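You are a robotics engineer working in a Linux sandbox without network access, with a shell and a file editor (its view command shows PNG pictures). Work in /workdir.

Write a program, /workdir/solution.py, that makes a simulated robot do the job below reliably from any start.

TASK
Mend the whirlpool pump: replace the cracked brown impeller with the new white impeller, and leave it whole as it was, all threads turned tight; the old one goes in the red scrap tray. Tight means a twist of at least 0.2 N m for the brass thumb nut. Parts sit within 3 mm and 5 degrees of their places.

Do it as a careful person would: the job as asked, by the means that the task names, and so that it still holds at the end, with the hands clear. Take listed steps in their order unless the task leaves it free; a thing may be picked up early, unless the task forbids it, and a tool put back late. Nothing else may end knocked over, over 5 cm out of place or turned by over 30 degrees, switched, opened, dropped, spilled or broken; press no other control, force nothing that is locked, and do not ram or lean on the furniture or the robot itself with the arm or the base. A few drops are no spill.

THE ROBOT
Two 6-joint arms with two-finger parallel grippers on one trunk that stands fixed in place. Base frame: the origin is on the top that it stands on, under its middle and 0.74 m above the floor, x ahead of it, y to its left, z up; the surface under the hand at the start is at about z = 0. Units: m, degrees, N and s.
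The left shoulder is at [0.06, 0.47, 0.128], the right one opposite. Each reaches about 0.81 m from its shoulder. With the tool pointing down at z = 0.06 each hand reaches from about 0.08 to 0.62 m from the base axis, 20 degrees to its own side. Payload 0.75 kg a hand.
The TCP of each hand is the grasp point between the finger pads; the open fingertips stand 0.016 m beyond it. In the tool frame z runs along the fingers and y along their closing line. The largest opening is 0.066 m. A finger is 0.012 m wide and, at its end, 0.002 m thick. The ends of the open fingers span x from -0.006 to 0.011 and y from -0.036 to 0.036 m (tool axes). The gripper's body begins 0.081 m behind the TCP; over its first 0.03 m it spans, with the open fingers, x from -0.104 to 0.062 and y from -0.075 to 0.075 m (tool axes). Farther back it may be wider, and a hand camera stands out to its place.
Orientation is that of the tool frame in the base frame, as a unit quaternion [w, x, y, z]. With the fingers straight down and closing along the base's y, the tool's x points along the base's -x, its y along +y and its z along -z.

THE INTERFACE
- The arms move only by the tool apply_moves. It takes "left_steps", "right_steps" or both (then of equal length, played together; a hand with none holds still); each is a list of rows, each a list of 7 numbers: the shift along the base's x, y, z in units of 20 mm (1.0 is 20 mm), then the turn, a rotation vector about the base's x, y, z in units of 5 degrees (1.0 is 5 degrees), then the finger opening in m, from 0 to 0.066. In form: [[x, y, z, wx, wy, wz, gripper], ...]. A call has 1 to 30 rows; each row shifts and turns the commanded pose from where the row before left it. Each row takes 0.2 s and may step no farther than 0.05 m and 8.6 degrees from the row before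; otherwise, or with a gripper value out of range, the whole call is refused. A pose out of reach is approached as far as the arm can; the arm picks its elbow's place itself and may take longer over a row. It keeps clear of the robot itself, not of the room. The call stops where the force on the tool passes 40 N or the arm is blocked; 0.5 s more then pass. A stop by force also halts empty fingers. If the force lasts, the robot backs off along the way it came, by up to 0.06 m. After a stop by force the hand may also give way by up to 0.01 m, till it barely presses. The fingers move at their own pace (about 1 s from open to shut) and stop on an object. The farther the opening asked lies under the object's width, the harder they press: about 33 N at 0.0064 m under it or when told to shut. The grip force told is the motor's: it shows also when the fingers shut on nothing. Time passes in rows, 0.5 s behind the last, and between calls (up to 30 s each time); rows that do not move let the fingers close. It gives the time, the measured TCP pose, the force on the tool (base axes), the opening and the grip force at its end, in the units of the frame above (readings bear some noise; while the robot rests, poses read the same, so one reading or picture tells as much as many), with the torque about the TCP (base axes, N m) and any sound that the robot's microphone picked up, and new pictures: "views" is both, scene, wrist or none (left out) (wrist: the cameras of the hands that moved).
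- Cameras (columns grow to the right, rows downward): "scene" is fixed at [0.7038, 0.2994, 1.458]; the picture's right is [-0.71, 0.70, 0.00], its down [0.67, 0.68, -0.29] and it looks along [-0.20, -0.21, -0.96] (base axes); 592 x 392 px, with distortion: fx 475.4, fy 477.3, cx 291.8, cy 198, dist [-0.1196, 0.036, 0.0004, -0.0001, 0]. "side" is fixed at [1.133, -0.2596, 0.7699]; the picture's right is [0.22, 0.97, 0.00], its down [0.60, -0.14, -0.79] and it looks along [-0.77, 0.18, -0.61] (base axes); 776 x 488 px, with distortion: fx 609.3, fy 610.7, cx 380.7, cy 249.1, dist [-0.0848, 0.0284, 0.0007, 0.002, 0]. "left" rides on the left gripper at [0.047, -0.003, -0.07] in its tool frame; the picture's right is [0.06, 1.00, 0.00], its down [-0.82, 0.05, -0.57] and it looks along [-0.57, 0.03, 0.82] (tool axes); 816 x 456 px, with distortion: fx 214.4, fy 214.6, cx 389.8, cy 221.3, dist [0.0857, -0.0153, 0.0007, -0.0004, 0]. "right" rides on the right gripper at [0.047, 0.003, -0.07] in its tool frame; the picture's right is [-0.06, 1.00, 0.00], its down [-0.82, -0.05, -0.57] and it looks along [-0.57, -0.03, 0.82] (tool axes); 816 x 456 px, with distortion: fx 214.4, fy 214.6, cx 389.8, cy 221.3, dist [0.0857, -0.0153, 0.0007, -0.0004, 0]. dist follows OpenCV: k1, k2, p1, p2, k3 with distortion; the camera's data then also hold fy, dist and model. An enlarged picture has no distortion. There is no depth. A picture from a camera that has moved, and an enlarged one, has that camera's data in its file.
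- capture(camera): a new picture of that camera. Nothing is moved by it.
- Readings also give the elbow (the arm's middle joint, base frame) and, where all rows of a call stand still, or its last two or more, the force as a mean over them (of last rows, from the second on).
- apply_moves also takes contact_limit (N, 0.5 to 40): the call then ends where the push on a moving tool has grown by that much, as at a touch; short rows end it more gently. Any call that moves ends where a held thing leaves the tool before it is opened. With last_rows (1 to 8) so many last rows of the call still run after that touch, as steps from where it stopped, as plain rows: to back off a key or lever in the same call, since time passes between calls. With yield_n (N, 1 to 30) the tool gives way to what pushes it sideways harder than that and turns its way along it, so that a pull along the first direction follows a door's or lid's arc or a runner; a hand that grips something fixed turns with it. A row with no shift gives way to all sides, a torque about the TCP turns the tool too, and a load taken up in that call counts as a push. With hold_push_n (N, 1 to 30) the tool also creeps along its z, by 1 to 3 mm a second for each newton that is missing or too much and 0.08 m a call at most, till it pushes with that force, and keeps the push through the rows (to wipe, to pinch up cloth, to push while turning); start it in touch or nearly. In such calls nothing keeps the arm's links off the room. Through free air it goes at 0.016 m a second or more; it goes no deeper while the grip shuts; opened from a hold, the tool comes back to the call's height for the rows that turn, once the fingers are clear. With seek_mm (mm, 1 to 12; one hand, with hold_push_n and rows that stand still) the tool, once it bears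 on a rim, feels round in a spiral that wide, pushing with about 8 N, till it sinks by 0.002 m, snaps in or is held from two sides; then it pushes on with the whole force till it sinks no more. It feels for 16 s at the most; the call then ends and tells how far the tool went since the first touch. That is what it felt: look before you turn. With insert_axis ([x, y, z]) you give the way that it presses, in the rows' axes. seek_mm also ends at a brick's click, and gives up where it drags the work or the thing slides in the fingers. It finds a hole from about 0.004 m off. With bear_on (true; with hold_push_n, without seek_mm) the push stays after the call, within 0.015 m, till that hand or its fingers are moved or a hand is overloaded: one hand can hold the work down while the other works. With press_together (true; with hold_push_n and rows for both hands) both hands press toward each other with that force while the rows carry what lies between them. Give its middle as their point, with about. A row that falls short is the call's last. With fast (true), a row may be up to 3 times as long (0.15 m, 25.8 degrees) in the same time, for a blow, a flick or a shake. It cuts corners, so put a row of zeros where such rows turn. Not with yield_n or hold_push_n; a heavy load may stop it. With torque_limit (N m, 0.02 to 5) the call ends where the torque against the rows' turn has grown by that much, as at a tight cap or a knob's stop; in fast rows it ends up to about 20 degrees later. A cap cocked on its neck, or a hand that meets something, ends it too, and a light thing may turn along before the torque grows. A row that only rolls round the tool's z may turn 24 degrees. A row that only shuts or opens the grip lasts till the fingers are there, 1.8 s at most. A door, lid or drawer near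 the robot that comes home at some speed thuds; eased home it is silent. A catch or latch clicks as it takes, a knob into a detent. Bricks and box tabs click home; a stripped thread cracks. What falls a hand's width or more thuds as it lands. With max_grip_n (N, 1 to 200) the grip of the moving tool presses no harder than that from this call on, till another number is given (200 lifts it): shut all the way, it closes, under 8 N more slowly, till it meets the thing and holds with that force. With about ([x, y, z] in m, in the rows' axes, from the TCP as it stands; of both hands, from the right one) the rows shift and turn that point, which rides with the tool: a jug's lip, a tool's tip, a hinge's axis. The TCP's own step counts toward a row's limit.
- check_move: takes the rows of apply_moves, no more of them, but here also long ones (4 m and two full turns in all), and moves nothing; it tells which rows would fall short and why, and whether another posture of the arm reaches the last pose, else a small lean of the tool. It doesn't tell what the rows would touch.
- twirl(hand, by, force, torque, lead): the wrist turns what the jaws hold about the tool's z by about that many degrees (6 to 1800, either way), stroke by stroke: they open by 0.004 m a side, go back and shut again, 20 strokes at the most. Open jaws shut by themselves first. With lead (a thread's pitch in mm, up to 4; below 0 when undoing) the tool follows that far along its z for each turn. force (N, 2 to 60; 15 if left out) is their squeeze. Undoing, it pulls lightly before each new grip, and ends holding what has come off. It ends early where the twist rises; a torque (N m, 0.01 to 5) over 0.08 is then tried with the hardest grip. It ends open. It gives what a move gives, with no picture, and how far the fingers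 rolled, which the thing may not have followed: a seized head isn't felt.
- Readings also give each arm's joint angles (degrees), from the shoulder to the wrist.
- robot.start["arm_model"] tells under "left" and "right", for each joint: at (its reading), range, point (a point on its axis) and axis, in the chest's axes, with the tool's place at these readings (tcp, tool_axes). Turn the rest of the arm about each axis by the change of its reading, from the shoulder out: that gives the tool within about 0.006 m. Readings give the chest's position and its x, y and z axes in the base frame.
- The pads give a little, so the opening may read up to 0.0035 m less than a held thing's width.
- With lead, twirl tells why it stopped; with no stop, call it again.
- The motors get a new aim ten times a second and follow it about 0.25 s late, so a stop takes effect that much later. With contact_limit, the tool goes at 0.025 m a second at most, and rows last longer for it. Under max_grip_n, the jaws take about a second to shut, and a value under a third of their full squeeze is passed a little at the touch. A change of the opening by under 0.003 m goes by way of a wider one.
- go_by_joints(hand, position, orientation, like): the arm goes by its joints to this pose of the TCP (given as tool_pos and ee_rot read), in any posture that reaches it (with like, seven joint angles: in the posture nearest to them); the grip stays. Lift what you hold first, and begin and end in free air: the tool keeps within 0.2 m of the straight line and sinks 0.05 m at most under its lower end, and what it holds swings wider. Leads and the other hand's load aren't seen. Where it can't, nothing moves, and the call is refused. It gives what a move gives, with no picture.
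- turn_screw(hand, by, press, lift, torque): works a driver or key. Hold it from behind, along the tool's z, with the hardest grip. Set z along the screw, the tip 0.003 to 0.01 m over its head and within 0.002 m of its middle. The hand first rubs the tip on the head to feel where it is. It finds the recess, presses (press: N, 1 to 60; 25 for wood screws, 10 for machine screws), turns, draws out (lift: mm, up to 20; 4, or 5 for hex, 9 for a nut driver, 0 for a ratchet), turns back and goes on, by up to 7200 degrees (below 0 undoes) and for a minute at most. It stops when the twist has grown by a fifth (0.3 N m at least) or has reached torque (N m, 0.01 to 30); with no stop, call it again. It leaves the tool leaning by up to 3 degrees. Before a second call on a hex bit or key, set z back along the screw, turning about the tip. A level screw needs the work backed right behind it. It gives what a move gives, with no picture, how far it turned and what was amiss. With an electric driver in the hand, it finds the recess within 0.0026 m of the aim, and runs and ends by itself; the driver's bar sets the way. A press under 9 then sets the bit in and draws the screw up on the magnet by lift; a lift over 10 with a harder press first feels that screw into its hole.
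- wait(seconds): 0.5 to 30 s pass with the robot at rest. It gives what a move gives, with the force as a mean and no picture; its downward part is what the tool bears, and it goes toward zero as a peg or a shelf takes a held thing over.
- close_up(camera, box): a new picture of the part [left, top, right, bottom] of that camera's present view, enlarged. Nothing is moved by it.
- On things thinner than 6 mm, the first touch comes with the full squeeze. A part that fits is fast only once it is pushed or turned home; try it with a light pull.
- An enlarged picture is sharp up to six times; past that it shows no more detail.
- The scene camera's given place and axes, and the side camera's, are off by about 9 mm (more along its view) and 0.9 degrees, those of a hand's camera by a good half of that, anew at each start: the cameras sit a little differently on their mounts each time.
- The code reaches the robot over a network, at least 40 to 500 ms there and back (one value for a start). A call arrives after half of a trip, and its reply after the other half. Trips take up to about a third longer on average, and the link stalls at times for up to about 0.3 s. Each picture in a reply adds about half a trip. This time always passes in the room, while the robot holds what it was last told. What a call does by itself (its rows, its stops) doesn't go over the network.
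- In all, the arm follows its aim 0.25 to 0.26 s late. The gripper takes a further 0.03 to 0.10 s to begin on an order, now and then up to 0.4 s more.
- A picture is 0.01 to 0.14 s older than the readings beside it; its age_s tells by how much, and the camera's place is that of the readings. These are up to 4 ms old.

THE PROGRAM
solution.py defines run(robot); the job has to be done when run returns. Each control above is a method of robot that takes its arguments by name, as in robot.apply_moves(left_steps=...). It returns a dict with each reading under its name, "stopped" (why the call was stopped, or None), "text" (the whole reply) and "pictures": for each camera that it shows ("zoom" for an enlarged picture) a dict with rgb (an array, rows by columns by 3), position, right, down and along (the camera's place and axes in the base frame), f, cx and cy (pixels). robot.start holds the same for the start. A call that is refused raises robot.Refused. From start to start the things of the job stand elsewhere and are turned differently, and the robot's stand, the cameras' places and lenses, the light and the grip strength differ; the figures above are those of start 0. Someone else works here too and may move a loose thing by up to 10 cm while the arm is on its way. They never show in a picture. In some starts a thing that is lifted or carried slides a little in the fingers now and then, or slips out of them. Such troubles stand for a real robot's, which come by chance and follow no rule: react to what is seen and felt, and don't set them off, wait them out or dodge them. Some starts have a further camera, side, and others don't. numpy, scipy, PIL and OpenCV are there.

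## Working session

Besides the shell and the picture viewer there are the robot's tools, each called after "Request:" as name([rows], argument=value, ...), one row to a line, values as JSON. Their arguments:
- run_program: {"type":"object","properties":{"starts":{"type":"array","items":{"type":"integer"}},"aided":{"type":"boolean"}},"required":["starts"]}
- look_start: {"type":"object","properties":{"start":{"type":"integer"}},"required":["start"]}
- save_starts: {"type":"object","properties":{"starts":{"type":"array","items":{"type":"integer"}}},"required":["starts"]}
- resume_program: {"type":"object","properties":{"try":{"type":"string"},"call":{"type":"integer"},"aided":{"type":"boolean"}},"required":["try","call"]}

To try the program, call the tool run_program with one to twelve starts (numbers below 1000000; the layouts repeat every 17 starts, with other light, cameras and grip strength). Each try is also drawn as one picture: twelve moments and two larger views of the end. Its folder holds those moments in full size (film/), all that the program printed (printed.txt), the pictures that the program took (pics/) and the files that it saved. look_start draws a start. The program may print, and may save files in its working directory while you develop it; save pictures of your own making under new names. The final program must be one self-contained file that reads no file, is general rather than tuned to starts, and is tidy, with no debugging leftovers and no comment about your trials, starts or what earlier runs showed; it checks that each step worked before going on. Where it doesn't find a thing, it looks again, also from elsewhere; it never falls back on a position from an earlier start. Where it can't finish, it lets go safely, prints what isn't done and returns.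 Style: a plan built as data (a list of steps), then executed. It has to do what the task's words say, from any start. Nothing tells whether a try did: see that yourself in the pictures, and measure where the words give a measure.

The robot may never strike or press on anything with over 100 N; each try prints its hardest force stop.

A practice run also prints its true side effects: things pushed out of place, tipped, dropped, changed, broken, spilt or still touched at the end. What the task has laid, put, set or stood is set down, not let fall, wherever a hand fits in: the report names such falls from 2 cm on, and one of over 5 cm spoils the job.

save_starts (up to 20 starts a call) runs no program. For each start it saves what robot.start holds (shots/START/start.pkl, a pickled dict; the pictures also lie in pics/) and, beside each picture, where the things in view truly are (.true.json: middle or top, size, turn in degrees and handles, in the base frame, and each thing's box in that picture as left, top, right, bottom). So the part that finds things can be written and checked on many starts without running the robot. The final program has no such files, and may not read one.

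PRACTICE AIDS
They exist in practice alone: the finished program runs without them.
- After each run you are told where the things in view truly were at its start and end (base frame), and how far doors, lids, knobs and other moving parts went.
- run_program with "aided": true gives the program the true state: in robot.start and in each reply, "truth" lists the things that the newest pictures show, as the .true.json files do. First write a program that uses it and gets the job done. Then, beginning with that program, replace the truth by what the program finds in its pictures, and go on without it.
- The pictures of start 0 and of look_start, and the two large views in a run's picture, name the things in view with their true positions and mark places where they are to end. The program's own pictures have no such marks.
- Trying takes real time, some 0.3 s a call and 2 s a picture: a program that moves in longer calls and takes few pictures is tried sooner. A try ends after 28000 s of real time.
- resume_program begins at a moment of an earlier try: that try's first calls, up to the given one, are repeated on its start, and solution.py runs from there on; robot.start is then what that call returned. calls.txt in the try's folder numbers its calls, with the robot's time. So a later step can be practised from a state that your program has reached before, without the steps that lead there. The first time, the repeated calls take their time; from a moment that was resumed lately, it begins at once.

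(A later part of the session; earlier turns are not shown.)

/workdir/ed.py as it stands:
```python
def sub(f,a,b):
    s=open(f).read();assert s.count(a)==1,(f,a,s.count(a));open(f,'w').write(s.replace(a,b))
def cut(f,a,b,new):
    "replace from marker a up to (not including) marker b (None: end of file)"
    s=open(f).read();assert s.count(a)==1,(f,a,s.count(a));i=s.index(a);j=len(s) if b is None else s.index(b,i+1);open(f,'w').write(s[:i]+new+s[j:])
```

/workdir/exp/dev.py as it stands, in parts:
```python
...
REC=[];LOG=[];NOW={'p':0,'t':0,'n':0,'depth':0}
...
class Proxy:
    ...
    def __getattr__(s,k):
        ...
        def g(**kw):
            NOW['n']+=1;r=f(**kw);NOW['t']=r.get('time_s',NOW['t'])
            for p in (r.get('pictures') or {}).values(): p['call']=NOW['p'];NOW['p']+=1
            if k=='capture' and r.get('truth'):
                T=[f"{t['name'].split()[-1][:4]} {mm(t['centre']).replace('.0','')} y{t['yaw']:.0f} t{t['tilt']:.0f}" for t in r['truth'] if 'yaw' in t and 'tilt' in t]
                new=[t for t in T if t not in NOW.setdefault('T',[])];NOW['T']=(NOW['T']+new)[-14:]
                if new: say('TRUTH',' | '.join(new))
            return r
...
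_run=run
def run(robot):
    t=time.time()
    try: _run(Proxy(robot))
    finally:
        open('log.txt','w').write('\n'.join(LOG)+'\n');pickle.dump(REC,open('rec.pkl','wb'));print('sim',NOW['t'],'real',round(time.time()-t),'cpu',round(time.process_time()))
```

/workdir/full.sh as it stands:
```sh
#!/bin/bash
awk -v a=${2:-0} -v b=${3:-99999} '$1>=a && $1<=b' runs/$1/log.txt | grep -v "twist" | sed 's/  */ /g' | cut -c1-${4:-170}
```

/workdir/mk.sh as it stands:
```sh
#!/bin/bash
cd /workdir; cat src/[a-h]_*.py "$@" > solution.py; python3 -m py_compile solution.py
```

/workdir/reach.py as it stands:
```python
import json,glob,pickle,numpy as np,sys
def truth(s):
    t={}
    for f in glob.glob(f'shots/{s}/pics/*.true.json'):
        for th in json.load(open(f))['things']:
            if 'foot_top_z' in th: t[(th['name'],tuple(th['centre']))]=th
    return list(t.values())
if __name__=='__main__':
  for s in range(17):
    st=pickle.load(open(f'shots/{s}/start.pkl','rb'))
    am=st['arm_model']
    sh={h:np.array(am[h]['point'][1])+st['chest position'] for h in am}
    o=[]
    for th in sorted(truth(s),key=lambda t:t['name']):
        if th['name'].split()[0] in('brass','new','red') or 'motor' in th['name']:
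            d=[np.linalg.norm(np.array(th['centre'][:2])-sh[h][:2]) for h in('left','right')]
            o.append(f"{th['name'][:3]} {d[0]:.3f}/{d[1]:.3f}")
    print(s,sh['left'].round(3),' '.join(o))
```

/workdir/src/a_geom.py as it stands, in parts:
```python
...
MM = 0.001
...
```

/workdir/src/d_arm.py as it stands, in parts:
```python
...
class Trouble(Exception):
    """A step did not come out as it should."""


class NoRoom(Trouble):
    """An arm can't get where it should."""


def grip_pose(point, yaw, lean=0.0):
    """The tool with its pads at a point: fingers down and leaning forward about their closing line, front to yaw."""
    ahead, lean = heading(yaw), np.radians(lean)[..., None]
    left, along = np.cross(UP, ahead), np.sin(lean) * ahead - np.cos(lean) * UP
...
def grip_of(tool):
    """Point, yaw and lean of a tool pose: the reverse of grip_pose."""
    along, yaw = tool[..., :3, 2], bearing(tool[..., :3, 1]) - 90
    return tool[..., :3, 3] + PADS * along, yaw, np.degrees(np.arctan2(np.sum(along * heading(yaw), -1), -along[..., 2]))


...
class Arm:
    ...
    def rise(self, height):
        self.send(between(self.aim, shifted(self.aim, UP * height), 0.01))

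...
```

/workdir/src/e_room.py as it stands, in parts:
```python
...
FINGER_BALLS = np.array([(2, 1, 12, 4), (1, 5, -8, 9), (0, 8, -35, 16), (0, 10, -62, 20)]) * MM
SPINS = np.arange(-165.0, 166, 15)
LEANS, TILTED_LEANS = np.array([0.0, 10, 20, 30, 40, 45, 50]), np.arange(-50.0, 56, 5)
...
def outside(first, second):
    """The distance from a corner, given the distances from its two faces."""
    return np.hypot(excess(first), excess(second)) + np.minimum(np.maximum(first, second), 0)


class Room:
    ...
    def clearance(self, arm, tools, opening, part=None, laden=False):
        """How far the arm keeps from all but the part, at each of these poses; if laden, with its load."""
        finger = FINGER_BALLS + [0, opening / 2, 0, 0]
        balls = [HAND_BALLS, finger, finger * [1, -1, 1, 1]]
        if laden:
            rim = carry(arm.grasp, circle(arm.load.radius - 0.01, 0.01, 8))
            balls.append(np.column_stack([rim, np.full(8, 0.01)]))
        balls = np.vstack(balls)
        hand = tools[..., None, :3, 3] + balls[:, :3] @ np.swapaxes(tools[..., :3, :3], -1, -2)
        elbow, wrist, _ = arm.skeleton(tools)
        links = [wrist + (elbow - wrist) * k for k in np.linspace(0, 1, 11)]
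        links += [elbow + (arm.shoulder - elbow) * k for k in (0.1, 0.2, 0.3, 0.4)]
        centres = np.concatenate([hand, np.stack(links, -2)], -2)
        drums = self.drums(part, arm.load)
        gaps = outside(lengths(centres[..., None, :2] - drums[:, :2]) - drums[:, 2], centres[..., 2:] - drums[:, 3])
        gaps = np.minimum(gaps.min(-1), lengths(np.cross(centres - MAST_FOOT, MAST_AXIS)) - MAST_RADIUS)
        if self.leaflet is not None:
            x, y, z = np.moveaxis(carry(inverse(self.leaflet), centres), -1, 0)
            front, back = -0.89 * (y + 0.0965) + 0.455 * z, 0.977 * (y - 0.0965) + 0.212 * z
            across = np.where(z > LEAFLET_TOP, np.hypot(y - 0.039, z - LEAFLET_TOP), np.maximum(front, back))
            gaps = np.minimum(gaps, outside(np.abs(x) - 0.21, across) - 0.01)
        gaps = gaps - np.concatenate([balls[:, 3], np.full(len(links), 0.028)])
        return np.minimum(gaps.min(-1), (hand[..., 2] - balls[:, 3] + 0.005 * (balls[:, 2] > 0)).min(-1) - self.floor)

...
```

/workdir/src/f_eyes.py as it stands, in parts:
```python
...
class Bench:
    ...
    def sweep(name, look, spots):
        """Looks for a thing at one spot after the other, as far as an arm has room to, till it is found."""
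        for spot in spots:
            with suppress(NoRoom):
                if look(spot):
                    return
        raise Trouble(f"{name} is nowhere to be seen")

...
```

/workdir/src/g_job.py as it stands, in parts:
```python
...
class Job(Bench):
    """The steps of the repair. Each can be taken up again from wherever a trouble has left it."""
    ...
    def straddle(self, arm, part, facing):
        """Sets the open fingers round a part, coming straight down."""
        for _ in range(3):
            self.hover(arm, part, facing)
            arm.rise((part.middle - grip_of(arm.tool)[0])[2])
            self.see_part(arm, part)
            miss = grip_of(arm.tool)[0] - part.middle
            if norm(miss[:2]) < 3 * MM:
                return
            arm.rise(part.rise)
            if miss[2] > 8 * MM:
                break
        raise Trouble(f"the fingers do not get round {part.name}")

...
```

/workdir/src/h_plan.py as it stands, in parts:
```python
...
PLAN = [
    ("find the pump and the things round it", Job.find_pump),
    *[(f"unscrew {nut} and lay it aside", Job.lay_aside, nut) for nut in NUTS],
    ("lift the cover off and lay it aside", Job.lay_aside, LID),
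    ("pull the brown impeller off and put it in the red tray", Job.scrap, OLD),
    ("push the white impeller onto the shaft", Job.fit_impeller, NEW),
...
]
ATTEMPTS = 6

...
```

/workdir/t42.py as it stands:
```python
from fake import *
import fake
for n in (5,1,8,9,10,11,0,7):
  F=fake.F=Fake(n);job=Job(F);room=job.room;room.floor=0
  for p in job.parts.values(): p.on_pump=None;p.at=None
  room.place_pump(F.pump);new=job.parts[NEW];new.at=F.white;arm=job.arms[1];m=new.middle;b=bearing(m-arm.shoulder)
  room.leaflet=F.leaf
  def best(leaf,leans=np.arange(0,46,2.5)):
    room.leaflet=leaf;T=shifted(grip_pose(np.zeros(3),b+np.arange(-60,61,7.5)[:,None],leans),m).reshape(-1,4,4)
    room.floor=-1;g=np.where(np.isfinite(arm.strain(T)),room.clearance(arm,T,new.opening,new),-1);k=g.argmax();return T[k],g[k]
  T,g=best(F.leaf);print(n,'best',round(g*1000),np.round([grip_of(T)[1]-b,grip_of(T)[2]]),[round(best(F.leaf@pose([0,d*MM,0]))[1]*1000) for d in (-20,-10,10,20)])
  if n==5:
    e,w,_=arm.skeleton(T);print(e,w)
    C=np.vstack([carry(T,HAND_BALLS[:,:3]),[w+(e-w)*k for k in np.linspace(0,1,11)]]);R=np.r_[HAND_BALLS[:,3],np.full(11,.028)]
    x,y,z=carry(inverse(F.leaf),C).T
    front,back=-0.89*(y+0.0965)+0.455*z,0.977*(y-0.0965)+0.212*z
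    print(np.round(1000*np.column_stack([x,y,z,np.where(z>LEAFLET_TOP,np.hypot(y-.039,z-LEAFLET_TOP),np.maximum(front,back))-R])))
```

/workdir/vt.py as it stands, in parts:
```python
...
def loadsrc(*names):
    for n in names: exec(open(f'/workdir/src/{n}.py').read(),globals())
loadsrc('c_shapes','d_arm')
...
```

View /workdir/pics/a.png

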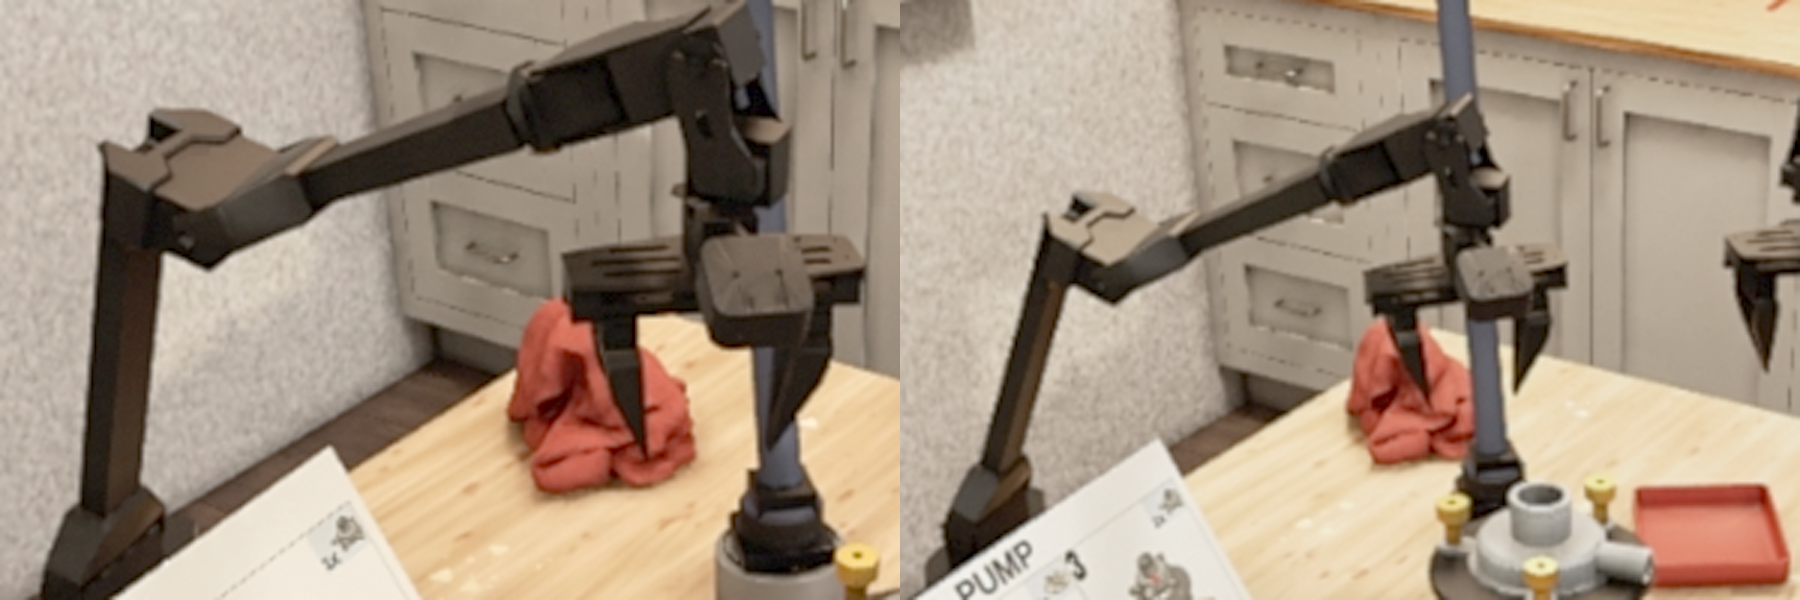

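```bash
cd /workdir; export OMP_NUM_THREADS=1; cat > /tmp/e.py <<'E'
from ed import *
A,B,C,D,R,F,J,H=[f'src/{n}.py' for n in 'a_geom b_fit c_shapes d_arm e_room f_eyes g_job h_plan'.split()]
sub(R,"SPINS = np.arange","LINK_RADII = np.array([28, 28, 28, 28, 22, 16, 16, 19, 28, 28, 28, 28, 28, 28, 28]) * MM\nSPINS = np.arange")
sub(R,"np.full(len(links), 0.028)])","LINK_RADII])")
E
python3 /tmp/e.py; python3 t42.py | grep best; ./full.sh 027_start143 278 312 180; ./full.sh 027_start143 652 675 180
```

```text
5 best 13 [-8. 20.] [6, 10, 16, 19]
1 best 24 [ 0. 23.] [18, 22, 26, 29]
8 best 49 [-30.  18.] [43, 46, 52, 55]
9 best 27 [-22.  10.] [19, 23, 30, 33]
10 best 16 [ 0. 23.] [10, 13, 18, 20]
11 best 36 [-22.  20.] [29, 33, 38, 42]
0 best 15 [ 8. 45.] [13, 17, 7, -1]
7 best 30 [-0. 40.] [28, 31, 23, 17]
 278 622.3 >l 1 p[319.8 42.4 196.4] y-59 l9 lag[-0.8 2.2 -5.7] [ 0.4 1.1 -0.4] w48.9 g33 F[-6.3, 11.0, -7.6] T-0.10 
 279 622.3 TRUTH cove 320 44 182 y97 t1
 279 622.3 #69 cov 0.72 [320.7 41.5 150.1] y100.4 ax(-0.8,0.2)
 279 622.3 #70 pump1 0.85 [321.9 40.7 134.8] y100.5 ax(-0.0,-0.0)
 279 622.3 = see_pump [1.0 1.0 15.4] y-0.2 ax(0.4,0.7)
 280 624.8 >l 5 p[319.7 42.5 242.8] y-58 l9 lag[-0.9 2.3 -4.3] [0.2 1.1 0. ] w48.9 g32 F[-9.2, 14.9, -9.5] T-0.02 
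 281 624.8 TRUTH cove 320 43 229 y97 t1 | impe 488 -80 16 y-160 t0
 281 624.8 #71 cov 0.75 [320.7 41.4 196.5] y100.9 ax(-0.9,0.4)
 281 624.8 SET_ASIDE left
 281 624.8 PUT_DOWN left
 282 634.8 >l 28 p[-147.0 155.8 104.3] y-129 l8 lag[2.4 5.2 -2.0] [0.8 0.2 0.2] w48.9 g32 F[5.6, 8.9, -3.7] T-0.07 
 283 634.8 TRUTH cove -148 159 90 y28 t1
 283 634.8 #72 cov 0.72 [-147.8 156.0 58.1] y30.1 ax(0.4,-0.8)
 284 637.3 >l 5 p[-149.8 152.1 58.3] y-129 l8 lag[-0.3 1.6 4.1] [ 0.4 0.8 -0.1] w48.9 g33 F[-0.1, -1.3, 3.5] T-0.06 
 285 638.4 >l 1 p[-149.7 152.2 55.0] y-129 l8 lag[-0.2 1.7 3.8] [ 0.5 0.7 -0.1] w48.9 g32 F[-0.5, -0.3, 3.5] T-0.07 
 286 639.5 >l 1 p[-149.6 152.2 52.5] y-129 l8 lag[-0.1 1.7 4.3] [ 0.4 0.8 -0.1] w48.9 g33 F[-1.3, -1.3, 3.8] T-0.06 
 287 640.5 >l 1 p[-149.4 152.4 49.0] y-129 l8 lag[0.1 1.9 3.8] [0.4 0.8 0. ] w48.9 g33 F[-0.6, -1.8, 3.4] T-0.08 
 288 641.6 >l 1 p[-149.5 152.0 47.1] y-129 l8 lag[-0.0 1.5 4.9] [0.4 0.8 0. ] w48.9 g33 F[0.8, 2.6, 7.7] T0.01 
 288 641.6 LET_GO left
 289 643.0 >l 2 p[-149.6 151.8 46.7] y-129 l9 lag[-0.4 1.4 3.7] [0.3 0.9 0. ] w65.9 g0 F[-1.7, -2.4, 4.5] T0.04 
 290 645.1 >l 6 p[-147.1 155.4 94.0] y-129 l7 lag[2.1 5.0 -9.0] [ 1.6 0.1 -0.1] w65.9 g0 F[-0.3, 0.2, -6.9] T0.09 
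 291 645.1 TRUTH cove -148 155 32 y28 t0
 291 645.1 #73 cov 0.77 [-147.5 152.0 -1.0] y30.5 ax(-0.4,-0.1)
 291 645.1 PICK brown impeller
 291 645.1 = best_grip (1.137 left [0.0 0.0 7.0] y0.0 ax(0.0,-0.0) DOWN)
 292 655.6 >l 27 p[322.4 40.4 215.6] y-59 l-0 lag[0.5 -0.3 -2.2] [0.1 0.8 0.1] w43.9 g0 F[-10.7, 17.8, -9.0] T0.02 
 293 655.6 TRUTH tray 535 -271 7 y127 t0
 293 655.6 #74 pump30 0.85 [322.3 40.4 134.0] y100.5 ax(-0.9,-0.5)
 293 655.6 #75 imp 0.83 [322.1 40.5 138.9] y100.2 ax(-1.1,-0.6)
 293 655.6 = see_pump [0.2 0.0 4.8] y-0.3 ax(-0.1,0.2)
 294 660.1 >l 7 p[322.6 39.5 194.2] y-58 l1 lag[1.2 1.5 -0.8] [-0.3 0.4 0.1] w43.9 g0 F[0.2, -0.8, 2.7] T-0.05 
 295 662.6 >l 7 p[321.6 39.1 200.3] y-59 l0 lag[1.8 1.0 0.5] [-0.4 0.4 0.1] w43.9 g0 F[4.0, -3.6, 5.0] T0.01 
 296 662.6 #76 imp 0.83 [321.6 39.3 140.2] y100.1 ax(-0.2,0.2)
 297 664.8 >l 3 p[320.7 38.9 165.0] y-59 l-1 lag[0.9 0.8 -8.7] [0.6 1. 0.1] w43.9 g0 F[8.5, -14.8, 4.4] T-0.01 
 298 664.8 #77 imp 0.84 [320.9 40.0 139.5] y99.7 ax(-0.3,0.0)
 299 666.8 >l 1 p[322.9 39.8 165.2] y-62 l-1 lag[3.1 1.7 -8.5] [ 0.8 0.8 -2.8] w30.4 g33 F[9.1, -11.6, 4.3] T-0.59 
 299 666.8 !!TROUBLE the fingers did not close on the brown impeller
 299 666.8 RECOVER
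 300 668.1 >l 1 p[321.5 39.1 163.7] y-58 l-1 lag[1.7 1.0 -10.0] [0.4 1.1 0.3] w45.4 g0 F[9.3, -15.2, 4.1] T-0.01 
 301 670.0 >l 5 p[320.4 40.1 216.1] y-58 l-0 lag[0.6 2.0 -2.6] [-0.2 0.7 0.5] w45.4 g0 F[-10.2, 17.3, -8.2] T0.07 
 301 670.0 PICK brown impeller
 301 670.0 = best_grip (1.463 left [0.0 0.0 7.0] y0.0 ax(0.0,-0.0) DOWN)
 302 675.9 >l 12 p[323.0 39.0 205.8] y-14 l-1 lag[2.2 -1.0 -12.7] [0.9 0.5 0.1] w43.8 g0 F[10.9, -17.5, 3.8] T-0.04 
 303 675.9 #78 pump30 0.86 [321.5 39.5 134.6] y100.2 ax(-0.1,0.4)
 303 675.9 #79 imp 0.84 [321.3 39.6 139.5] y100.2 ax(-0.4,0.1)
 303 675.9 = see_pump [0.1 0.2 4.9] y-0.0 ax(-0.3,0.3)
 304 680.5 >l 7 p[321.5 40.5 200.8] y-13 l1 lag[1.7 1.7 1.1] [-0.6 -0.3 0.4] w43.8 g0 F[1.7, -3.9, 6.2] T-0.00 
 305 680.5 #80 imp 0.86 [321.0 40.2 140.0] y100.1 ax(0.0,-0.2)
 306 682.5 >l 3 p[321.7 40.2 167.7] y-14 l0 lag[1.9 1.4 -5.2] [0. 0.1 0.3] w43.6 g0 F[6.9, -11.9, 5.5] T-0.02 
 307 682.5 #81 imp 0.85 [321.3 40.1 139.4] y99.7 ax(-0.2,-0.2)
 308 684.6 >l 1 p[319.9 40.7 167.9] y-14 l0 lag[0.1 1.9 -5.0] [0.4 0.2 0.3] w21.5 g32 F[2.3, -3.1, 0.2] T0.05 
 309 685.6 >l 1 p[319.6 40.7 172.4] y-14 l-0 lag[-0.2 1.9 -6.5] [0.5 0.3 0.3] w21.5 g33 F[-5.7, 10.4, -6.0] T0.03 heard: pop
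 310 686.7 >l 1 p[319.3 40.8 179.1] y-14 l0 lag[-0.5 2.0 -5.8] [0.5 0.2 0.2] w21.5 g34 F[-7.2, 11.4, -6.4] T0.01 
 311 686.7 TRUTH impe 320 42 166 y97 t0
 311 686.7 #82 imp 0.90 [320.7 40.7 150.7] y99.7 ax(-0.3,-0.2)
 311 686.7 #83 pump5 0.89 [321.2 40.3 134.7] y100.3 ax(0.2,-0.0)
 311 686.7 = see_pump [0.5 0.4 16.0] y-0.6 ax(-0.1,0.5)
 312 688.8 >l 3 p[319.5 40.7 212.6] y-14 l0 lag[-0.3 1.9 -2.3] [0.1 0.1 0.3] w21.5 g33 F[-10.5, 17.2, -9.1] T0.01 
 652 1305.6 >l 15 p[301.2 470.5 337.9] y-0 l15 lag[3.0 0.5 6.1] [-0.8 0.2 -0.2] w46.1 g0 F[7.1, -0.5, 6.7] T-0.07 
 653 1313.8 >r 26 p[235.7 -157.2 92.0] y61 l10 lag[-1.7 -2.8 6.5] [ 0.7 0.4 -0.1] w46.3 g0 F[0.5, 1.3, 5.7] T0.00 
 654 1313.8 TRUTH leaf 373 -451 133 y131 t0 | tray 535 -271 7 y127 t0
 655 1313.8 #164 nut 0.87 [239.2 -152.9 1.3] y60.0 ax(-1.0,-0.3)
 656 1318.0 >r 7 p[237.6 -154.0 71.3] y60 l10 lag[-3.4 -1.1 6.5] [0.8 0.7 0.1] w46.3 g0 F[0.4, 0.8, 4.3] T-0.02 
 657 1320.3 >r 7 p[238.5 -155.2 69.1] y61 l10 lag[-3.0 -2.2 7.5] [0.8 1. 0.3] w46.3 g0 F[0.0, 0.7, 4.5] T-0.06 
 658 1320.3 TRUTH cove 320 41 167 y97 t0 | nut 230 -112 11 y-118 t77
 659 1320.3 #165 nut 0.09 [239.6 -152.6 1.8] y60.0 ax(-1.1,-0.3)
 661 1320.3 #166 nut 0.29 [225.9 -141.8 12.1] y60.0 ax(0.7,-0.5)
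 661 1320.3 !!TROUBLE the third nut is not where it should be
 661 1320.3 RECOVER
 662 1324.6 >r 1 p[239.2 -156.3 67.5] y61 l10 lag[-2.3 -3.3 5.9] [0.5 0.8 0.2] w61.0 g0 F[-0.9, -1.5, 2.6] T0.04 
 663 1326.4 >r 5 p[237.9 -157.6 102.0] y61 l8 lag[-3.6 -4.6 -4.6] [-0.5 1.5 0.3] w61.0 g0 F[0.8, 2.2, -7.5] T-0.03 
 663 1326.4 SLIP_ON third nut 0.021 0.012 8 0.0009
 663 1326.4 PICK third nut
 663 1326.4 LOCATE third nut
 663 1326.4 INSPECT third nut 
 664 1330.2 >r 6 p[238.8 -152.0 173.4] y60 l0 lag[-2.6 -3.3 3.4] [ 0.4 0.6 -0.1] w66.0 g0 F[-5.4, -9.0, -3.9] T0.01 
 665 1330.2 pattern brass 2 1.00 [229.8 -113.1 0.0] y0.0 ax(0.0,0.0)
 667 1330.2 #167 nut 0.77 [252.8 -122.6 5.6] y-0.9 ax(-65.1,20.4)
 667 1330.2 = best_grip (11.9 right [-4.2 1.6 5.4] y158.9 ax(36.9,-13.4) DOWN)
 667 1330.2 tilt 76 endwise False yaw/lean [-201. -40.] gap 13
 667 1330.2 = best_grip (60.27 right [0.0 0.0 7.0] y0.0 ax(-0.0,-0.0) DOWN)
 667 1330.2 tilt 76 endwise True yaw/lean [-101. 0.] gap 12
 668 1343.8 >r 20 p[220.0 -114.2 74.0] y-202 l-39 lag[-1.4 -3.7 6.4] [-0.9 1.4 -0.8] w46.2 g0 F[-0.3, 0.4, 3.9] T0.01 
 670 1343.8 #168 nut 0.74 [253.8 -125.1 8.1] y-1.4 ax(-65.1,21.2)
 671 1348.0 >r 7 p[221.7 -113.3 51.3] y-202 l-40 lag[-3.8 -2.4 6.8] [-0.7 1.2 -0.7] w46.2 g0 F[-0.8, -2.3, 2.3] T-0.03 
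 673 1348.0 #169 nut 0.79 [252.6 -125.5 8.2] y-1.4 ax(-65.1,21.2)
 674 1350.8 >r 3 p[222.9 -113.0 22.3] y-202 l-40 lag[-2.6 -2.1 7.5] [-1. 1.3 -0.6] w46.2 g0 F[-0.8, 2.5, 4.1] T0.00 
```

```bash
cd /workdir; export OMP_NUM_THREADS=1; cat > /tmp/e.py <<'E'
from ed import *
A,B,C,D,R,F,J,H=[f'src/{n}.py' for n in 'a_geom b_fit c_shapes d_arm e_room f_eyes g_job h_plan'.split()]
sub(J,'''            arm.rise((part.middle - grip_of(arm.tool)[0])[2])
''','''            for share in (0.6, 1):
                arm.rise(share * min((part.middle - grip_of(arm.tool)[0])[2], 0))
''')
sub(R,"gaps = np.minimum(gaps, outside(np.abs(x) - 0.21, across) - 0.01)","gaps = np.minimum(gaps, outside(np.abs(x) - 0.21, across) - 0.008)")
sub(D,'''    """A step did not come out as it should."""
''','''    """A step did not come out as it should."""

    weight = 1


class Missing(Trouble):
    """A thing was sought all over the table in vain."""

    weight = 3
''')
sub(F,'raise Trouble(f"{name} is nowhere to be seen")','raise Missing(f"{name} is nowhere to be seen")')
cut(H,"ATTEMPTS = 6",None,'''PATIENCE = 6


def attempt(job, action, *arguments):
    """Takes one action; gives the weight of the trouble that it ran into, 0 if it worked."""
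    try:
        action(job, *arguments)
    except (Trouble, job.robot.Refused) as trouble:
        print(f"  {trouble}")
        return getattr(trouble, "weight", 1)
    return 0


def carry_out(job, *step):
    """Takes a step, and after a trouble takes it up again; tells whether it got done."""
    patience = PATIENCE
    while patience > 0:
        trouble = attempt(job, *step)
        if not trouble:
            return True
        patience -= trouble + attempt(job, Job.recover)
    return False


def run(robot):
    job = Job(robot)
    for number, (title, *step) in enumerate(PLAN):
        print(title)
        if not carry_out(job, *step):
            carry_out(job, Job.give_up)
            print("Not done:", "; ".join(title for title, *_ in PLAN[number:]))
            return
    print("The pump is mended.")
''')
sub('exp/dev.py',"            NOW['n']+=1;r=f(**kw)","            if NOW['t']>2900 or time.time()-T0>3300: raise SystemError('too long')\n            NOW['n']+=1;r=f(**kw)")
sub('exp/dev.py',"REC=[];","T0=time.time();REC=[];")
sub('exp/dev.py',"    try: _run(Proxy(robot))\n","    try: _run(Proxy(robot))\n    except SystemError as e: print(e)\n")
E
python3 /tmp/e.py; ./mk.sh exp/dev.py; (python3 fake.py 5 10 | cut -c1-400) & python3 fake.py 6 13 | cut -c1-400; wait
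```

```text
5 1371s calls 594 pics 221 cpu 93 Tl0/305 Gfir:l10,-30c6 P(0.18,-0.03) Tl0/265 Gsec:l0,-15c1 P(0.27,0.27) Tl20/70 strain@320l[0.43, 0.03, 0.22, -82.92, 16.84] Gthi:l30,0c9 strain@517l[0.44, 0.03, 0.23, -79.48, 18.83] P(0.12,-0.15) Gcov:l10,0c8 P(-0.18,0.18) Gbro:l0,0c2 P(0.05,0.23) Gwhi:r30,0c10 Gcov:l10,-0c4 Gfir:l10,0c5 Tl0/305 Gsec:l0,0c1 Tl0/265 Gthi:l30,0c10 Tl20/70 strain@1132l[0.43, 0.03, 0
10 1241s calls 515 pics 217 cpu 104 Tl0/305 Gfir:l0,75c3 P(0.24,0.27) Tl0/275 Gsec:l0,-30c3 P(0.24,0.36) Tl12/140 gap-1 strain@327l[0.37, 0.03, 0.22, -124.02, 4.41] Gthi:l20,0c6 strain@463l[0.37, 0.04, 0.23, -124.02, 4.41] P(0.15,-0.09) Gcov:l0,0c7 P(-0.21,0.18) Gbro:l0,0c1 P(0.04,0.21) Gwhi:r30,0c9 Gcov:l0,-0c3 Gfir:l0,0c2 Tl0/305 Gsec:l0,0c1 Tl0/275 Gthi:l20,0c8 Tl13/140 gap5 strain@1074l[0.37, 
6 1193s calls 487 pics 213 cpu 99 Tr0/265 Gfir:r0,-15c2 P(-0.09,-0.21) Tr0/265 Gsec:l0,15c3 P(0.27,0.09) Tr0/300 Gthi:r0,-75c3 P(-0.15,-0.30) Gcov:r20,0c8 P(0.39,0.03) Gbro:r0,0c2 gap-2 P(0.06,0.10) Gwhi:r0,-15c0 Gcov:r20,0c5 Gfir:r0,0c1 Tr0/265 Gsec:l0,0c2 Tr0/265 Gthi:r0,0c2 Tr0/300 []
13 1209s calls 473 pics 225 cpu 110 Tr0/280 Gfir:r0,-30c2 P(0.06,-0.21) Tl0/320 Gsec:l0,0c1 P(0.36,0.09) Tr0/305 Gthi:r0,60c2 P(-0.06,-0.15) Gcov:l10,0c9 P(0.33,0.24) Gbro:l10,0c3 P(0.09,0.26) Gwhi:r20,0c6 Gcov:l10,0c5 Gfir:r0,0c1 Tr0/280 Gsec:l0,0c1 Tl0/320 Gthi:r0,0c2 Tr0/305 []
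```

Request:
run_program(starts=[158,171,163,159], aided=true)

```text
start 158: the program ran to its end; ended at 1877 s after 1162 calls; force stops 0; side effects: none; picture: runs/029_start158/film.png
truly, at the start (base frame, m): pump motor middle [0.379, 0.065, 0.081], turned 125.0 degrees; pump cover middle [0.38, 0.065, 0.167], turned 125.0 degrees; new white impeller middle [0.515, -0.139, 0.02], turned -85.0 degrees; brass thumb nut middle [0.315, 0.021, 0.16], turned 125.0 degrees; brass thumb nut middle [0.443, 0.02, 0.16], turned 125.0 degrees; brass thumb nut middle [0.36, 0.141, 0.16], turned 125.0 degrees; cracked brown impeller middle [0.379, 0.065, 0.155], turned 125.0 degrees; scrap top [0.049, 0.231, 0.004], turned 141.0 degrees; pump leaflet middle [0.403, -0.331, 0.133], turned 136.0 degrees; red scrap tray middle [0.049, 0.231, 0.015], turned 141.0 degrees; green spares tray middle [0.516, -0.177, 0.007], turned 135.0 degrees
truly, at the end (base frame, m): pump motor middle [0.379, 0.066, 0.081], turned 125.0 degrees; pump cover middle [0.379, 0.067, 0.167], turned 125.0 degrees; new white impeller middle [0.379, 0.066, 0.155], turned -55.0 degrees; brass thumb nut middle [0.314, 0.022, 0.16], turned 78.0 degrees; brass thumb nut middle [0.442, 0.021, 0.16], turned -116.0 degrees; brass thumb nut middle [0.359, 0.142, 0.16], turned 104.0 degrees; cracked brown impeller middle [0.058, 0.243, 0.02], turned 81.0 degrees; scrap top [0.049, 0.231, 0.004], turned 141.0 degrees; pump leaflet middle [0.403, -0.331, 0.133], turned 136.0 degrees; yellow t-shirt middle [0.277, -0.573, 0.034]
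find the pump and the things round it
unscrew the first nut and lay it aside
unscrew the second nut and lay it aside
unscrew the third nut and lay it aside
lift the cover off and lay it aside
pull the brown impeller off and put it in the red tray
push the white impeller onto the shaft
put the cover back
screw the first nut on tight
screw the second nut on tight
   (call 763, t 1249.1)
  the second nut does not screw down
screw the third nut on tight
   (call 951, t 1576.0)
  the third nut slipped out of the fingers
take the hands away
The pump is mended.
sim 1877.0 real 2344 cpu 315

start 171: the program ran to its end; ended at 1772 s after 963 calls; force stops 0; side effects: none; picture: runs/029_start171/film.png
truly, at the start (base frame, m): pump motor middle [0.313, 0.068, 0.081], turned 121.0 degrees; pump cover middle [0.313, 0.068, 0.167], turned 121.0 degrees; new white impeller middle [0.489, -0.131, 0.02], turned -72.0 degrees; brass thumb nut middle [0.246, 0.027, 0.16], turned 121.0 degrees; brass thumb nut middle [0.374, 0.019, 0.16], turned 121.0 degrees; brass thumb nut middle [0.298, 0.144, 0.16], turned 121.0 degrees; cracked brown impeller middle [0.313, 0.068, 0.155], turned 121.0 degrees; scrap top [0.067, 0.193, 0.004], turned 126.0 degrees; pump leaflet middle [0.368, -0.354, 0.133], turned 128.0 degrees; green spares tray middle [0.469, -0.146, 0.007], turned 129.0 degrees; red scrap tray middle [0.067, 0.193, 0.015], turned 126.0 degrees
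truly, at the end (base frame, m): pump motor middle [0.313, 0.068, 0.081], turned 121.0 degrees; pump cover middle [0.313, 0.067, 0.167], turned 122.0 degrees; new white impeller middle [0.313, 0.068, 0.155], turned -56.0 degrees; brass thumb nut middle [0.246, 0.027, 0.16], turned 168.0 degrees; brass thumb nut middle [0.374, 0.019, 0.16], turned 176.0 degrees; brass thumb nut middle [0.297, 0.145, 0.16], turned -152.0 degrees; cracked brown impeller middle [0.076, 0.191, 0.02], turned 99.0 degrees; scrap top [0.067, 0.193, 0.004], turned 126.0 degrees; pump leaflet middle [0.368, -0.354, 0.133], turned 128.0 degrees; yellow t-shirt middle [0.277, -0.573, 0.034]
find the pump and the things round it
unscrew the first nut and lay it aside
unscrew the second nut and lay it aside
unscrew the third nut and lay it aside
lift the cover off and lay it aside
pull the brown impeller off and put it in the red tray
push the white impeller onto the shaft
put the cover back
screw the first nut on tight
screw the second nut on tight
screw the third nut on tight
take the hands away
The pump is mended.
sim 1772.2 real 2059 cpu 255

start 163: the program ran to its end; ended at 1801 s after 962 calls; force stops 0; side effects: none; picture: runs/029_start163/film.png
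truly, at the start (base frame, m): pump motor middle [0.337, 0.067, 0.081], turned 112.0 degrees; pump cover middle [0.337, 0.067, 0.167], turned 112.0 degrees; new white impeller middle [0.513, -0.134, 0.02], turned -141.0 degrees; brass thumb nut middle [0.265, 0.038, 0.16], turned 112.0 degrees; brass thumb nut middle [0.389, 0.009, 0.16], turned 112.0 degrees; brass thumb nut middle [0.334, 0.145, 0.16], turned 112.0 degrees; cracked brown impeller middle [0.337, 0.067, 0.155], turned 112.0 degrees; scrap top [0.041, 0.21, 0.004], turned 156.0 degrees; green spares tray middle [0.521, -0.176, 0.007], turned 132.0 degrees; red scrap tray middle [0.041, 0.21, 0.015], turned 156.0 degrees; pump leaflet middle [0.443, -0.39, 0.133], turned 134.0 degrees
truly, at the end (base frame, m): pump motor middle [0.337, 0.07, 0.081], turned 113.0 degrees; pump cover middle [0.338, 0.069, 0.167], turned 112.0 degrees; new white impeller middle [0.337, 0.07, 0.155], turned -127.0 degrees; brass thumb nut middle [0.265, 0.039, 0.16], turned 38.0 degrees; brass thumb nut middle [0.39, 0.013, 0.16], turned -34.0 degrees; brass thumb nut middle [0.333, 0.148, 0.16], turned -21.0 degrees; cracked brown impeller middle [0.041, 0.207, 0.02], turned 80.0 degrees; scrap top [0.041, 0.21, 0.004], turned 156.0 degrees; pump leaflet middle [0.443, -0.39, 0.133], turned 134.0 degrees; yellow t-shirt middle [0.277, -0.573, 0.034]
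find the pump and the things round it
unscrew the first nut and lay it aside
unscrew the second nut and lay it aside
unscrew the third nut and lay it aside
   (call 192, t 429.6)
  the fingers have no nut between them
lift the cover off and lay it aside
pull the brown impeller off and put it in the red tray
push the white impeller onto the shaft
put the cover back
screw the first nut on tight
screw the second nut on tight
screw the third nut on tight
take the hands away
The pump is mended.
sim 1800.9 real 2065 cpu 266

start 159: the program ran to its end; ended at 1614 s after 847 calls; force stops 0; side effects: none; picture: runs/029_start159/film.png
truly, at the start (base frame, m): pump motor middle [0.177, -0.076, 0.081], turned 140.0 degrees; pump cover middle [0.178, -0.076, 0.167], turned 140.0 degrees; new white impeller middle [0.424, -0.154, 0.016], turned 90.0 degrees; brass thumb nut middle [0.127, -0.136, 0.16], turned 140.0 degrees; brass thumb nut middle [0.251, -0.104, 0.16], turned 140.0 degrees; brass thumb nut middle [0.139, -0.009, 0.16], turned 140.0 degrees; cracked brown impeller middle [0.177, -0.076, 0.155], turned 140.0 degrees; scrap top [0.085, 0.121, 0.004], turned 130.0 degrees; pump leaflet middle [0.397, -0.422, 0.133], turned 129.0 degrees; green spares tray middle [0.523, -0.248, 0.007], turned 132.0 degrees
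truly, at the end (base frame, m): pump motor middle [0.108, -0.075, 0.081], turned 111.0 degrees; pump cover middle [0.108, -0.074, 0.167], turned 111.0 degrees; new white impeller middle [0.108, -0.075, 0.155], turned 112.0 degrees; brass thumb nut middle [0.035, -0.103, 0.16], turned -172.0 degrees; brass thumb nut middle [0.159, -0.134, 0.16], turned 107.0 degrees; brass thumb nut middle [0.106, 0.003, 0.16], turned 77.0 degrees; cracked brown impeller middle [0.073, 0.129, 0.02], turned 111.0 degrees; scrap top [0.085, 0.122, 0.004], turned 130.0 degrees; pump leaflet middle [0.397, -0.422, 0.133], turned 129.0 degrees; yellow t-shirt middle [0.277, -0.644, 0.034]
find the pump and the things round it
unscrew the first nut and lay it aside
unscrew the second nut and lay it aside
   (call 118, t 261.9)
  the pump is not where it was
unscrew the third nut and lay it aside
lift the cover off and lay it aside
pull the brown impeller off and put it in the red tray
push the white impeller onto the shaft
put the cover back
screw the first nut on tight
screw the second nut on tight
screw the third nut on tight
take the hands away
The pump is mended.
sim 1613.5 real 1826 cpu 289
```

```bash
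cd /workdir; grep -n "TRUTH.*moto" runs/029_start159/log.txt | sed 's/.*\(^[0-9]*:\)\( *[0-9]* *[0-9.]*\).*\(moto[^|]*\).*/\2 \3/' | head -20; ./full.sh 029_start159 60 122 180
```

```text
   2    4.8 moto 177 -76 81 y140 t0 
  29   87.0 moto 176 -78 81 y141 t0 
  70  179.4 moto 176 -78 81 y141 t0 
 116  261.9 moto 106 -73 81 y113 t0 
 174  415.5 moto 106 -73 81 y113 t0 
 228  521.9 moto 108 -75 81 y111 t0 
 292  650.9 moto 108 -75 81 y111 t0 
 336  734.7 moto 108 -75 81 y111 t0
 398  863.6 moto 108 -75 81 y111 t0
 464  971.6 moto 108 -75 81 y111 t0 
 473  979.4 moto 107 -75 81 y111 t0 
 553 1111.7 moto 107 -75 81 y111 t0 
 613 1210.0 moto 107 -75 81 y111 t0 
 701 1367.5 moto 107 -75 81 y111 t0 
 743 1444.0 moto 107 -75 81 y111 t0 
 791 1513.8 moto 108 -75 81 y111 t0 
 60 153.7 #13 nut 0.87 [119.1 -139.0 151.6] y-127.6 ax(-0.6,0.2)
 61 156.9 >r 1 p[118.9 -137.3 188.9] y-81 l1 lag[-0.6 -0.8 0.1] [-1.4 -0.7 -0. ] w38.0 g0 F[0.3, -0.3, 1.2] T0.04 
 61 156.9 = recentre 0.01298
 62 161.2 >r 16 p[119.7 -138.0 188.9] y-122 l1 lag[0.2 -1.5 0.1] [-1.7 -0. -0.7] w25.8 g33 F[-1.2, -6.7, -0.6] T-0.02 
 63 165.6 >r 16 p[118.7 -139.7 185.7] y-82 l1 lag[-0.8 -3.2 -3.1] [-1.6 -0.7 -0.1] w38.1 g0 F[-0.5, -4.8, -5.7] T0.01 
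 64 165.6 TRUTH nut 126 -138 166 y-138 t0 | tray 85 121 15 y130 t0 | tray 523 -248 7 y132 t0
 65 165.6 #14 nut 0.84 [119.0 -139.5 150.8] y-127.6 ax(-0.6,-0.0)
 66 168.0 >r 1 p[118.7 -139.2 188.6] y-82 l1 lag[-0.7 -2.9 -1.3] [-1.6 -0.7 -0.2] w38.1 g0 F[-1.7, -5.8, -5.1] T0.01 
 66 168.0 = recentre 0.0122
 67 169.2 >r 1 p[118.7 -139.0 189.0] y-82 l1 lag[-0.7 -2.7 -0.9] [-1.6 -0.7 -0.2] w46.0 g0 F[-1.6, -6.8, -5.1] T0.02 
 68 171.0 >r 5 p[119.2 -137.6 234.3] y-82 l1 lag[-0.2 -1.3 -3.6] [-2.1 -0.6 -0.2] w46.0 g0 F[-1.2, -2.0, -5.1] T0.02 
 68 171.0 PICK first nut
 68 171.0 = best_grip (1.616 right [0.0 0.0 7.0] y0.0 ax(0.0,0.0) DOWN)
 69 179.4 >r 24 p[118.1 -141.2 233.5] y65 l-1 lag[-0.5 -1.7 -2.3] [-0.7 0.8 -0.3] w46.0 g0 F[2.3, 10.4, 5.2] T-0.03 
 70 179.4 TRUTH moto 176 -78 81 y141 t0 | cove 176 -77 167 y141 t0
 70 179.4 #15 pump12 0.87 [165.4 -76.2 139.7] y143.6 ax(0.1,-0.1)
 70 179.4 #16 nut 0.94 [118.8 -139.1 152.3] y-126.4 ax(0.3,-0.2)
 70 179.4 = see_pump [0.1 78.3 12.7] y90.0 ax(-0.3,0.0)
 71 184.5 >r 7 p[119.7 -140.5 219.1] y65 l1 lag[-1.2 -1.7 4.1] [ 0.6 0.6 -0.3] w46.0 g0 F[0.0, 0.5, 5.8] T0.01 
 72 186.6 >r 7 p[118.9 -138.3 218.5] y65 l0 lag[-1.7 -0.4 3.4] [ 0.5 0.7 -0.4] w46.0 g0 F[-0.4, -0.6, 1.0] T-0.04 
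 73 186.6 TRUTH nut 249 -103 160 y141 t0 | nut 136 -11 160 y141 t0
 74 186.6 #17 nut 0.87 [118.9 -138.9 152.4] y-126.4 ax(0.1,-0.4)
 75 188.5 >r 2 p[119.2 -138.6 202.3] y65 l0 lag[-1.4 -0.7 4.6] [ 0.4 0.7 -0.4] w46.0 g0 F[-1.0, 0.7, 4.7] T-0.06 
 76 189.6 >r 2 p[119.8 -138.0 188.7] y65 l0 lag[-0.8 -0.1 4.0] [ 0.4 0.7 -0.4] w46.0 g0 F[-0.4, 0.8, 4.6] T-0.04 
 77 189.6 TRUTH impe 176 -78 155 y141 t0
 78 189.6 #18 nut 0.86 [119.3 -138.8 151.9] y-126.4 ax(-0.1,-0.3)
 79 191.7 >r 1 p[120.2 -138.1 187.2] y65 l0 lag[-0.4 -0.2 2.5] [ 0.4 0.6 -0.4] w26.2 g33 F[-0.2, 2.8, 5.2] T0.04 
 80 192.7 >r 1 p[119.9 -137.9 188.7] y65 l0 lag[-0.7 0.0 -2.0] [ 0.3 0.6 -0.3] w26.2 g34 F[-1.3, -1.6, -6.5] T-0.02 
 81 193.6 >r 1 p[119.4 -138.8 193.1] y65 l-0 lag[-1.2 -0.9 -3.6] [-0.2 0.7 -0.2] w26.2 g33 F[-0.8, -3.0, -8.0] T0.01 
 82 194.6 >r 1 p[119.2 -140.1 198.2] y65 l-1 lag[-1.4 -2.2 -4.5] [-0.7 0.8 -0.2] w26.2 g33 F[-1.1, -2.8, -7.0] T-0.03 
 83 194.6 TRUTH impe 424 -154 16 y90 t0 | nut 126 -140 177 y-138 t1
 84 194.6 #19 nut 0.86 [118.7 -140.8 163.0] y65.0 ax(0.0,-0.7)
 84 194.6 #20 pump11 0.85 [165.6 -76.1 139.3] y143.2 ax(0.5,0.2)
 84 194.6 = see_pump [-1.0 80.1 23.0] y-78.3 ax(-0.2,1.1)
 85 197.1 >r 4 p[119.6 -139.0 229.9] y65 l-1 lag[-1.0 -1.1 -5.8] [-0.8 0.8 0. ] w26.2 g33 F[-0.5, -0.8, -6.5] T0.02 
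 86 197.1 TRUTH nut 127 -139 209 y-138 t1
 86 197.1 #21 nut 0.84 [119.6 -139.6 194.7] y65.1 ax(-0.7,-1.0)
 86 197.1 SET_ASIDE right
 86 197.1 PUT_DOWN right
 87 205.0 >r 14 p[-0.1 -269.4 87.4] y-241 l-1 lag[0.6 -0.4 4.2] [ 0.1 0.7 -0.6] w26.2 g33 F[0.3, 0.9, 4.2] T0.02 
 88 205.0 TRUTH nut 10 -269 67 y-82 t2
 88 205.0 #22 nut 0.90 [0.1 -270.3 52.0] y119.4 ax(0.6,0.0)
 89 207.0 >r 4 p[-0.1 -271.0 47.8] y-241 l-1 lag[0.5 -1.9 4.4] [ 0.1 0.6 -0.6] w26.2 g33 F[0.8, 1.7, 5.2] T0.04 
 90 207.9 >r 1 p[-0.0 -271.0 45.6] y-240 l-1 lag[0.6 -1.9 5.2] [-0. 0.7 -0.3] w26.2 g33 F[-1.1, -0.1, 4.3] T0.02 
 91 208.8 >r 1 p[-0.2 -270.4 42.0] y-240 l-1 lag[0.4 -1.3 4.6] [ 0.1 0.6 -0.3] w26.2 g33 F[-0.7, 1.2, 3.9] T0.03 
 92 209.8 >r 1 p[-0.2 -270.3 40.1] y-240 l-1 lag[0.4 -1.2 5.7] [-0. 0.7 -0.3] w26.2 g33 F[-0.4, 0.9, 4.7] T0.03 
 93 210.8 >r 1 p[-0.6 -269.3 39.2] y-240 l-1 lag[0.0 -0.2 7.8] [ 0.3 0.8 -0.3] w26.2 g33 F[0.0, -1.5, 20.4] T0.08 
 93 210.8 LET_GO right
 94 212.1 >r 2 p[-0.8 -269.6 38.3] y-240 l-1 lag[0.3 -2.2 3.5] [ 0.1 0.7 -0.3] w46.2 g0 F[1.2, -2.0, -0.5] T-0.01 
 95 213.8 >r 5 p[-0.2 -272.6 82.5] y-240 l-3 lag[0.9 -5.2 -0.3] [-1.3 0.5 0. ] w46.2 g0 F[-1.2, 0.1, -6.6] T-0.02 
 96 213.8 TRUTH nut 8 -271 19 y-81 t0
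 97 213.8 #23 nut 0.82 [-1.8 -271.7 2.4] y119.8 ax(-0.1,0.9)
 97 213.8 UNSCREW second nut
 97 213.8 SET_ROUND second nut 1
 97 213.8 = stance (right [0.0 0.0 7.0] y0.0 ax(0.0,0.0) DOWN -160 105)
 99 227.1 >r 37 p[123.0 -8.5 222.7] y-78 l3 lag[-0.4 2.1 -8.3] [-2.5 -0.7 -0.4] w46.2 g0 F[3.9, 20.0, 5.7] T0.03 
 100 227.1 #24 pump11 0.80 [175.6 -76.1 141.3] y144.3 ax(-0.5,-0.4)
 100 227.1 #25 nut 0.87 [131.6 -12.0 147.0] y124.3 ax(-0.5,-0.1)
 100 227.1 = see_pump [73.1 -26.5 5.6] y-20.0 ax(0.2,-0.3)
 101 232.0 >r 7 p[128.6 -10.4 213.3] y-77 l1 lag[-1.8 -0.0 3.7] [-0.7 -0.7 -0.1] w46.2 g0 F[-0.4, 2.1, 4.9] T-0.02 
 102 234.4 >r 7 p[131.3 -13.3 211.7] y-78 l0 lag[-1.5 -1.0 1.5] [-1. -0.9 -0.4] w46.2 g0 F[-0.5, 0.6, 4.2] T-0.00 
 104 234.4 #26 nut 0.87 [130.8 -12.7 147.1] y124.3 ax(-0.5,0.3)
 105 236.3 >r 2 p[131.7 -12.6 194.8] y-78 l0 lag[-1.1 -0.3 1.1] [-1.1 -0.8 -0.3] w46.2 g0 F[0.1, 3.6, 4.4] T-0.00 
 106 237.6 >r 2 p[131.7 -12.8 183.2] y-78 l1 lag[-1.1 -0.5 0.2] [-1.2 -0.9 -0.4] w46.2 g0 F[0.0, 4.7, 5.0] T-0.00 
 108 237.6 #27 nut 0.82 [130.6 -12.1 147.4] y124.3 ax(-0.3,0.4)
 108 237.6 LOOSEN
 109 241.1 >r 9 p[131.3 -13.1 174.8] y72 l-1 lag[-1.5 -0.8 -8.2] [-0.9 0.7 -0.6] w38.1 g0 F[0.4, 0.1, -3.6] T0.03 
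 110 243.6 >r 6 p[130.9 -13.5 175.7] y-264 l-0 lag[-1.9 -1.2 -7.3] [-1. 1. -0.3] w23.3 g33 F[0.4, 5.2, 0.0] T-0.03 
 111 246.6 >r 10 p[133.3 -15.8 177.5] y-78 l1 lag[0.5 -3.5 -5.5] [-1.7 -0.8 -0. ] w38.2 g0 F[-2.0, -9.8, -5.7] T0.03 
 112 250.5 >r 14 p[124.1 -13.0 178.8] y-173 l2 lag[-8.7 -0.7 -4.2] [-2.1 1.2 -0.1] w25.0 g33 F[-4.4, -9.9, -0.8] T-0.04 
 113 254.2 >r 14 p[132.4 -15.3 176.8] y-77 l1 lag[-0.4 -3.0 -6.2] [-2. -0.7 0.4] w38.2 g0 F[-1.2, -0.2, -0.9] T-0.02 
 114 258.1 >r 14 p[125.1 -13.4 176.6] y-173 l2 lag[-7.7 -1.1 -6.4] [-2.2 1.3 -0.1] w23.4 g33 F[-4.2, -9.1, -2.1] T-0.06 
 115 261.9 >r 14 p[133.7 -17.2 178.2] y-78 l1 lag[0.9 -4.9 -4.8] [-2.1 -0.6 0. ] w38.3 g0 F[-1.0, -9.4, -3.8] T-0.02 
 116 261.9 TRUTH moto 106 -73 81 y113 t0 | cove 106 -74 167 y113 t0 | nut 158 -131 160 y113 t0 | nut 102 5 162 y-24 t0 | impe 106 -73 155 y113 t0
 117 261.9 #28 nut 0.38 [124.0 -16.9 156.5] y124.3 ax(-0.6,0.5)
 118 261.9 TRUTH tray 85 121 15 y130 t0
 118 261.9 #29 pump11 0.38 [148.3 -58.7 144.2] y150.4 ax(-2.0,0.4)
 118 261.9 !!TROUBLE the pump is not where it was
 118 261.9 RECOVER
 119 267.2 >r 1 p[137.0 -16.1 178.9] y-78 l1 lag[4.2 -3.8 -4.1] [-1.7 -0.8 -0.5] w53.1 g0 F[0.5, -3.6, -1.8] T0.04 
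 120 268.9 >r 5 p[134.3 -14.6 227.0] y-78 l1 lag[1.5 -2.3 -1.0] [-1.3 -0.8 -0.2] w53.6 g0 F[-2.8, -14.8, -7.3] T0.01 
 120 268.9 FIND_PUMP
 120 268.9 SURVEY
 120 268.9 WITHDRAW
 122 280.4 >r 21 p[297.9 -469.7 334.9] y-0 l15 lag[-0.2 0.2 3.1] [ 0.9 0.3 -0.2] w53.6 g0 F[5.9, 0.6, 7.5] T-0.01 
```

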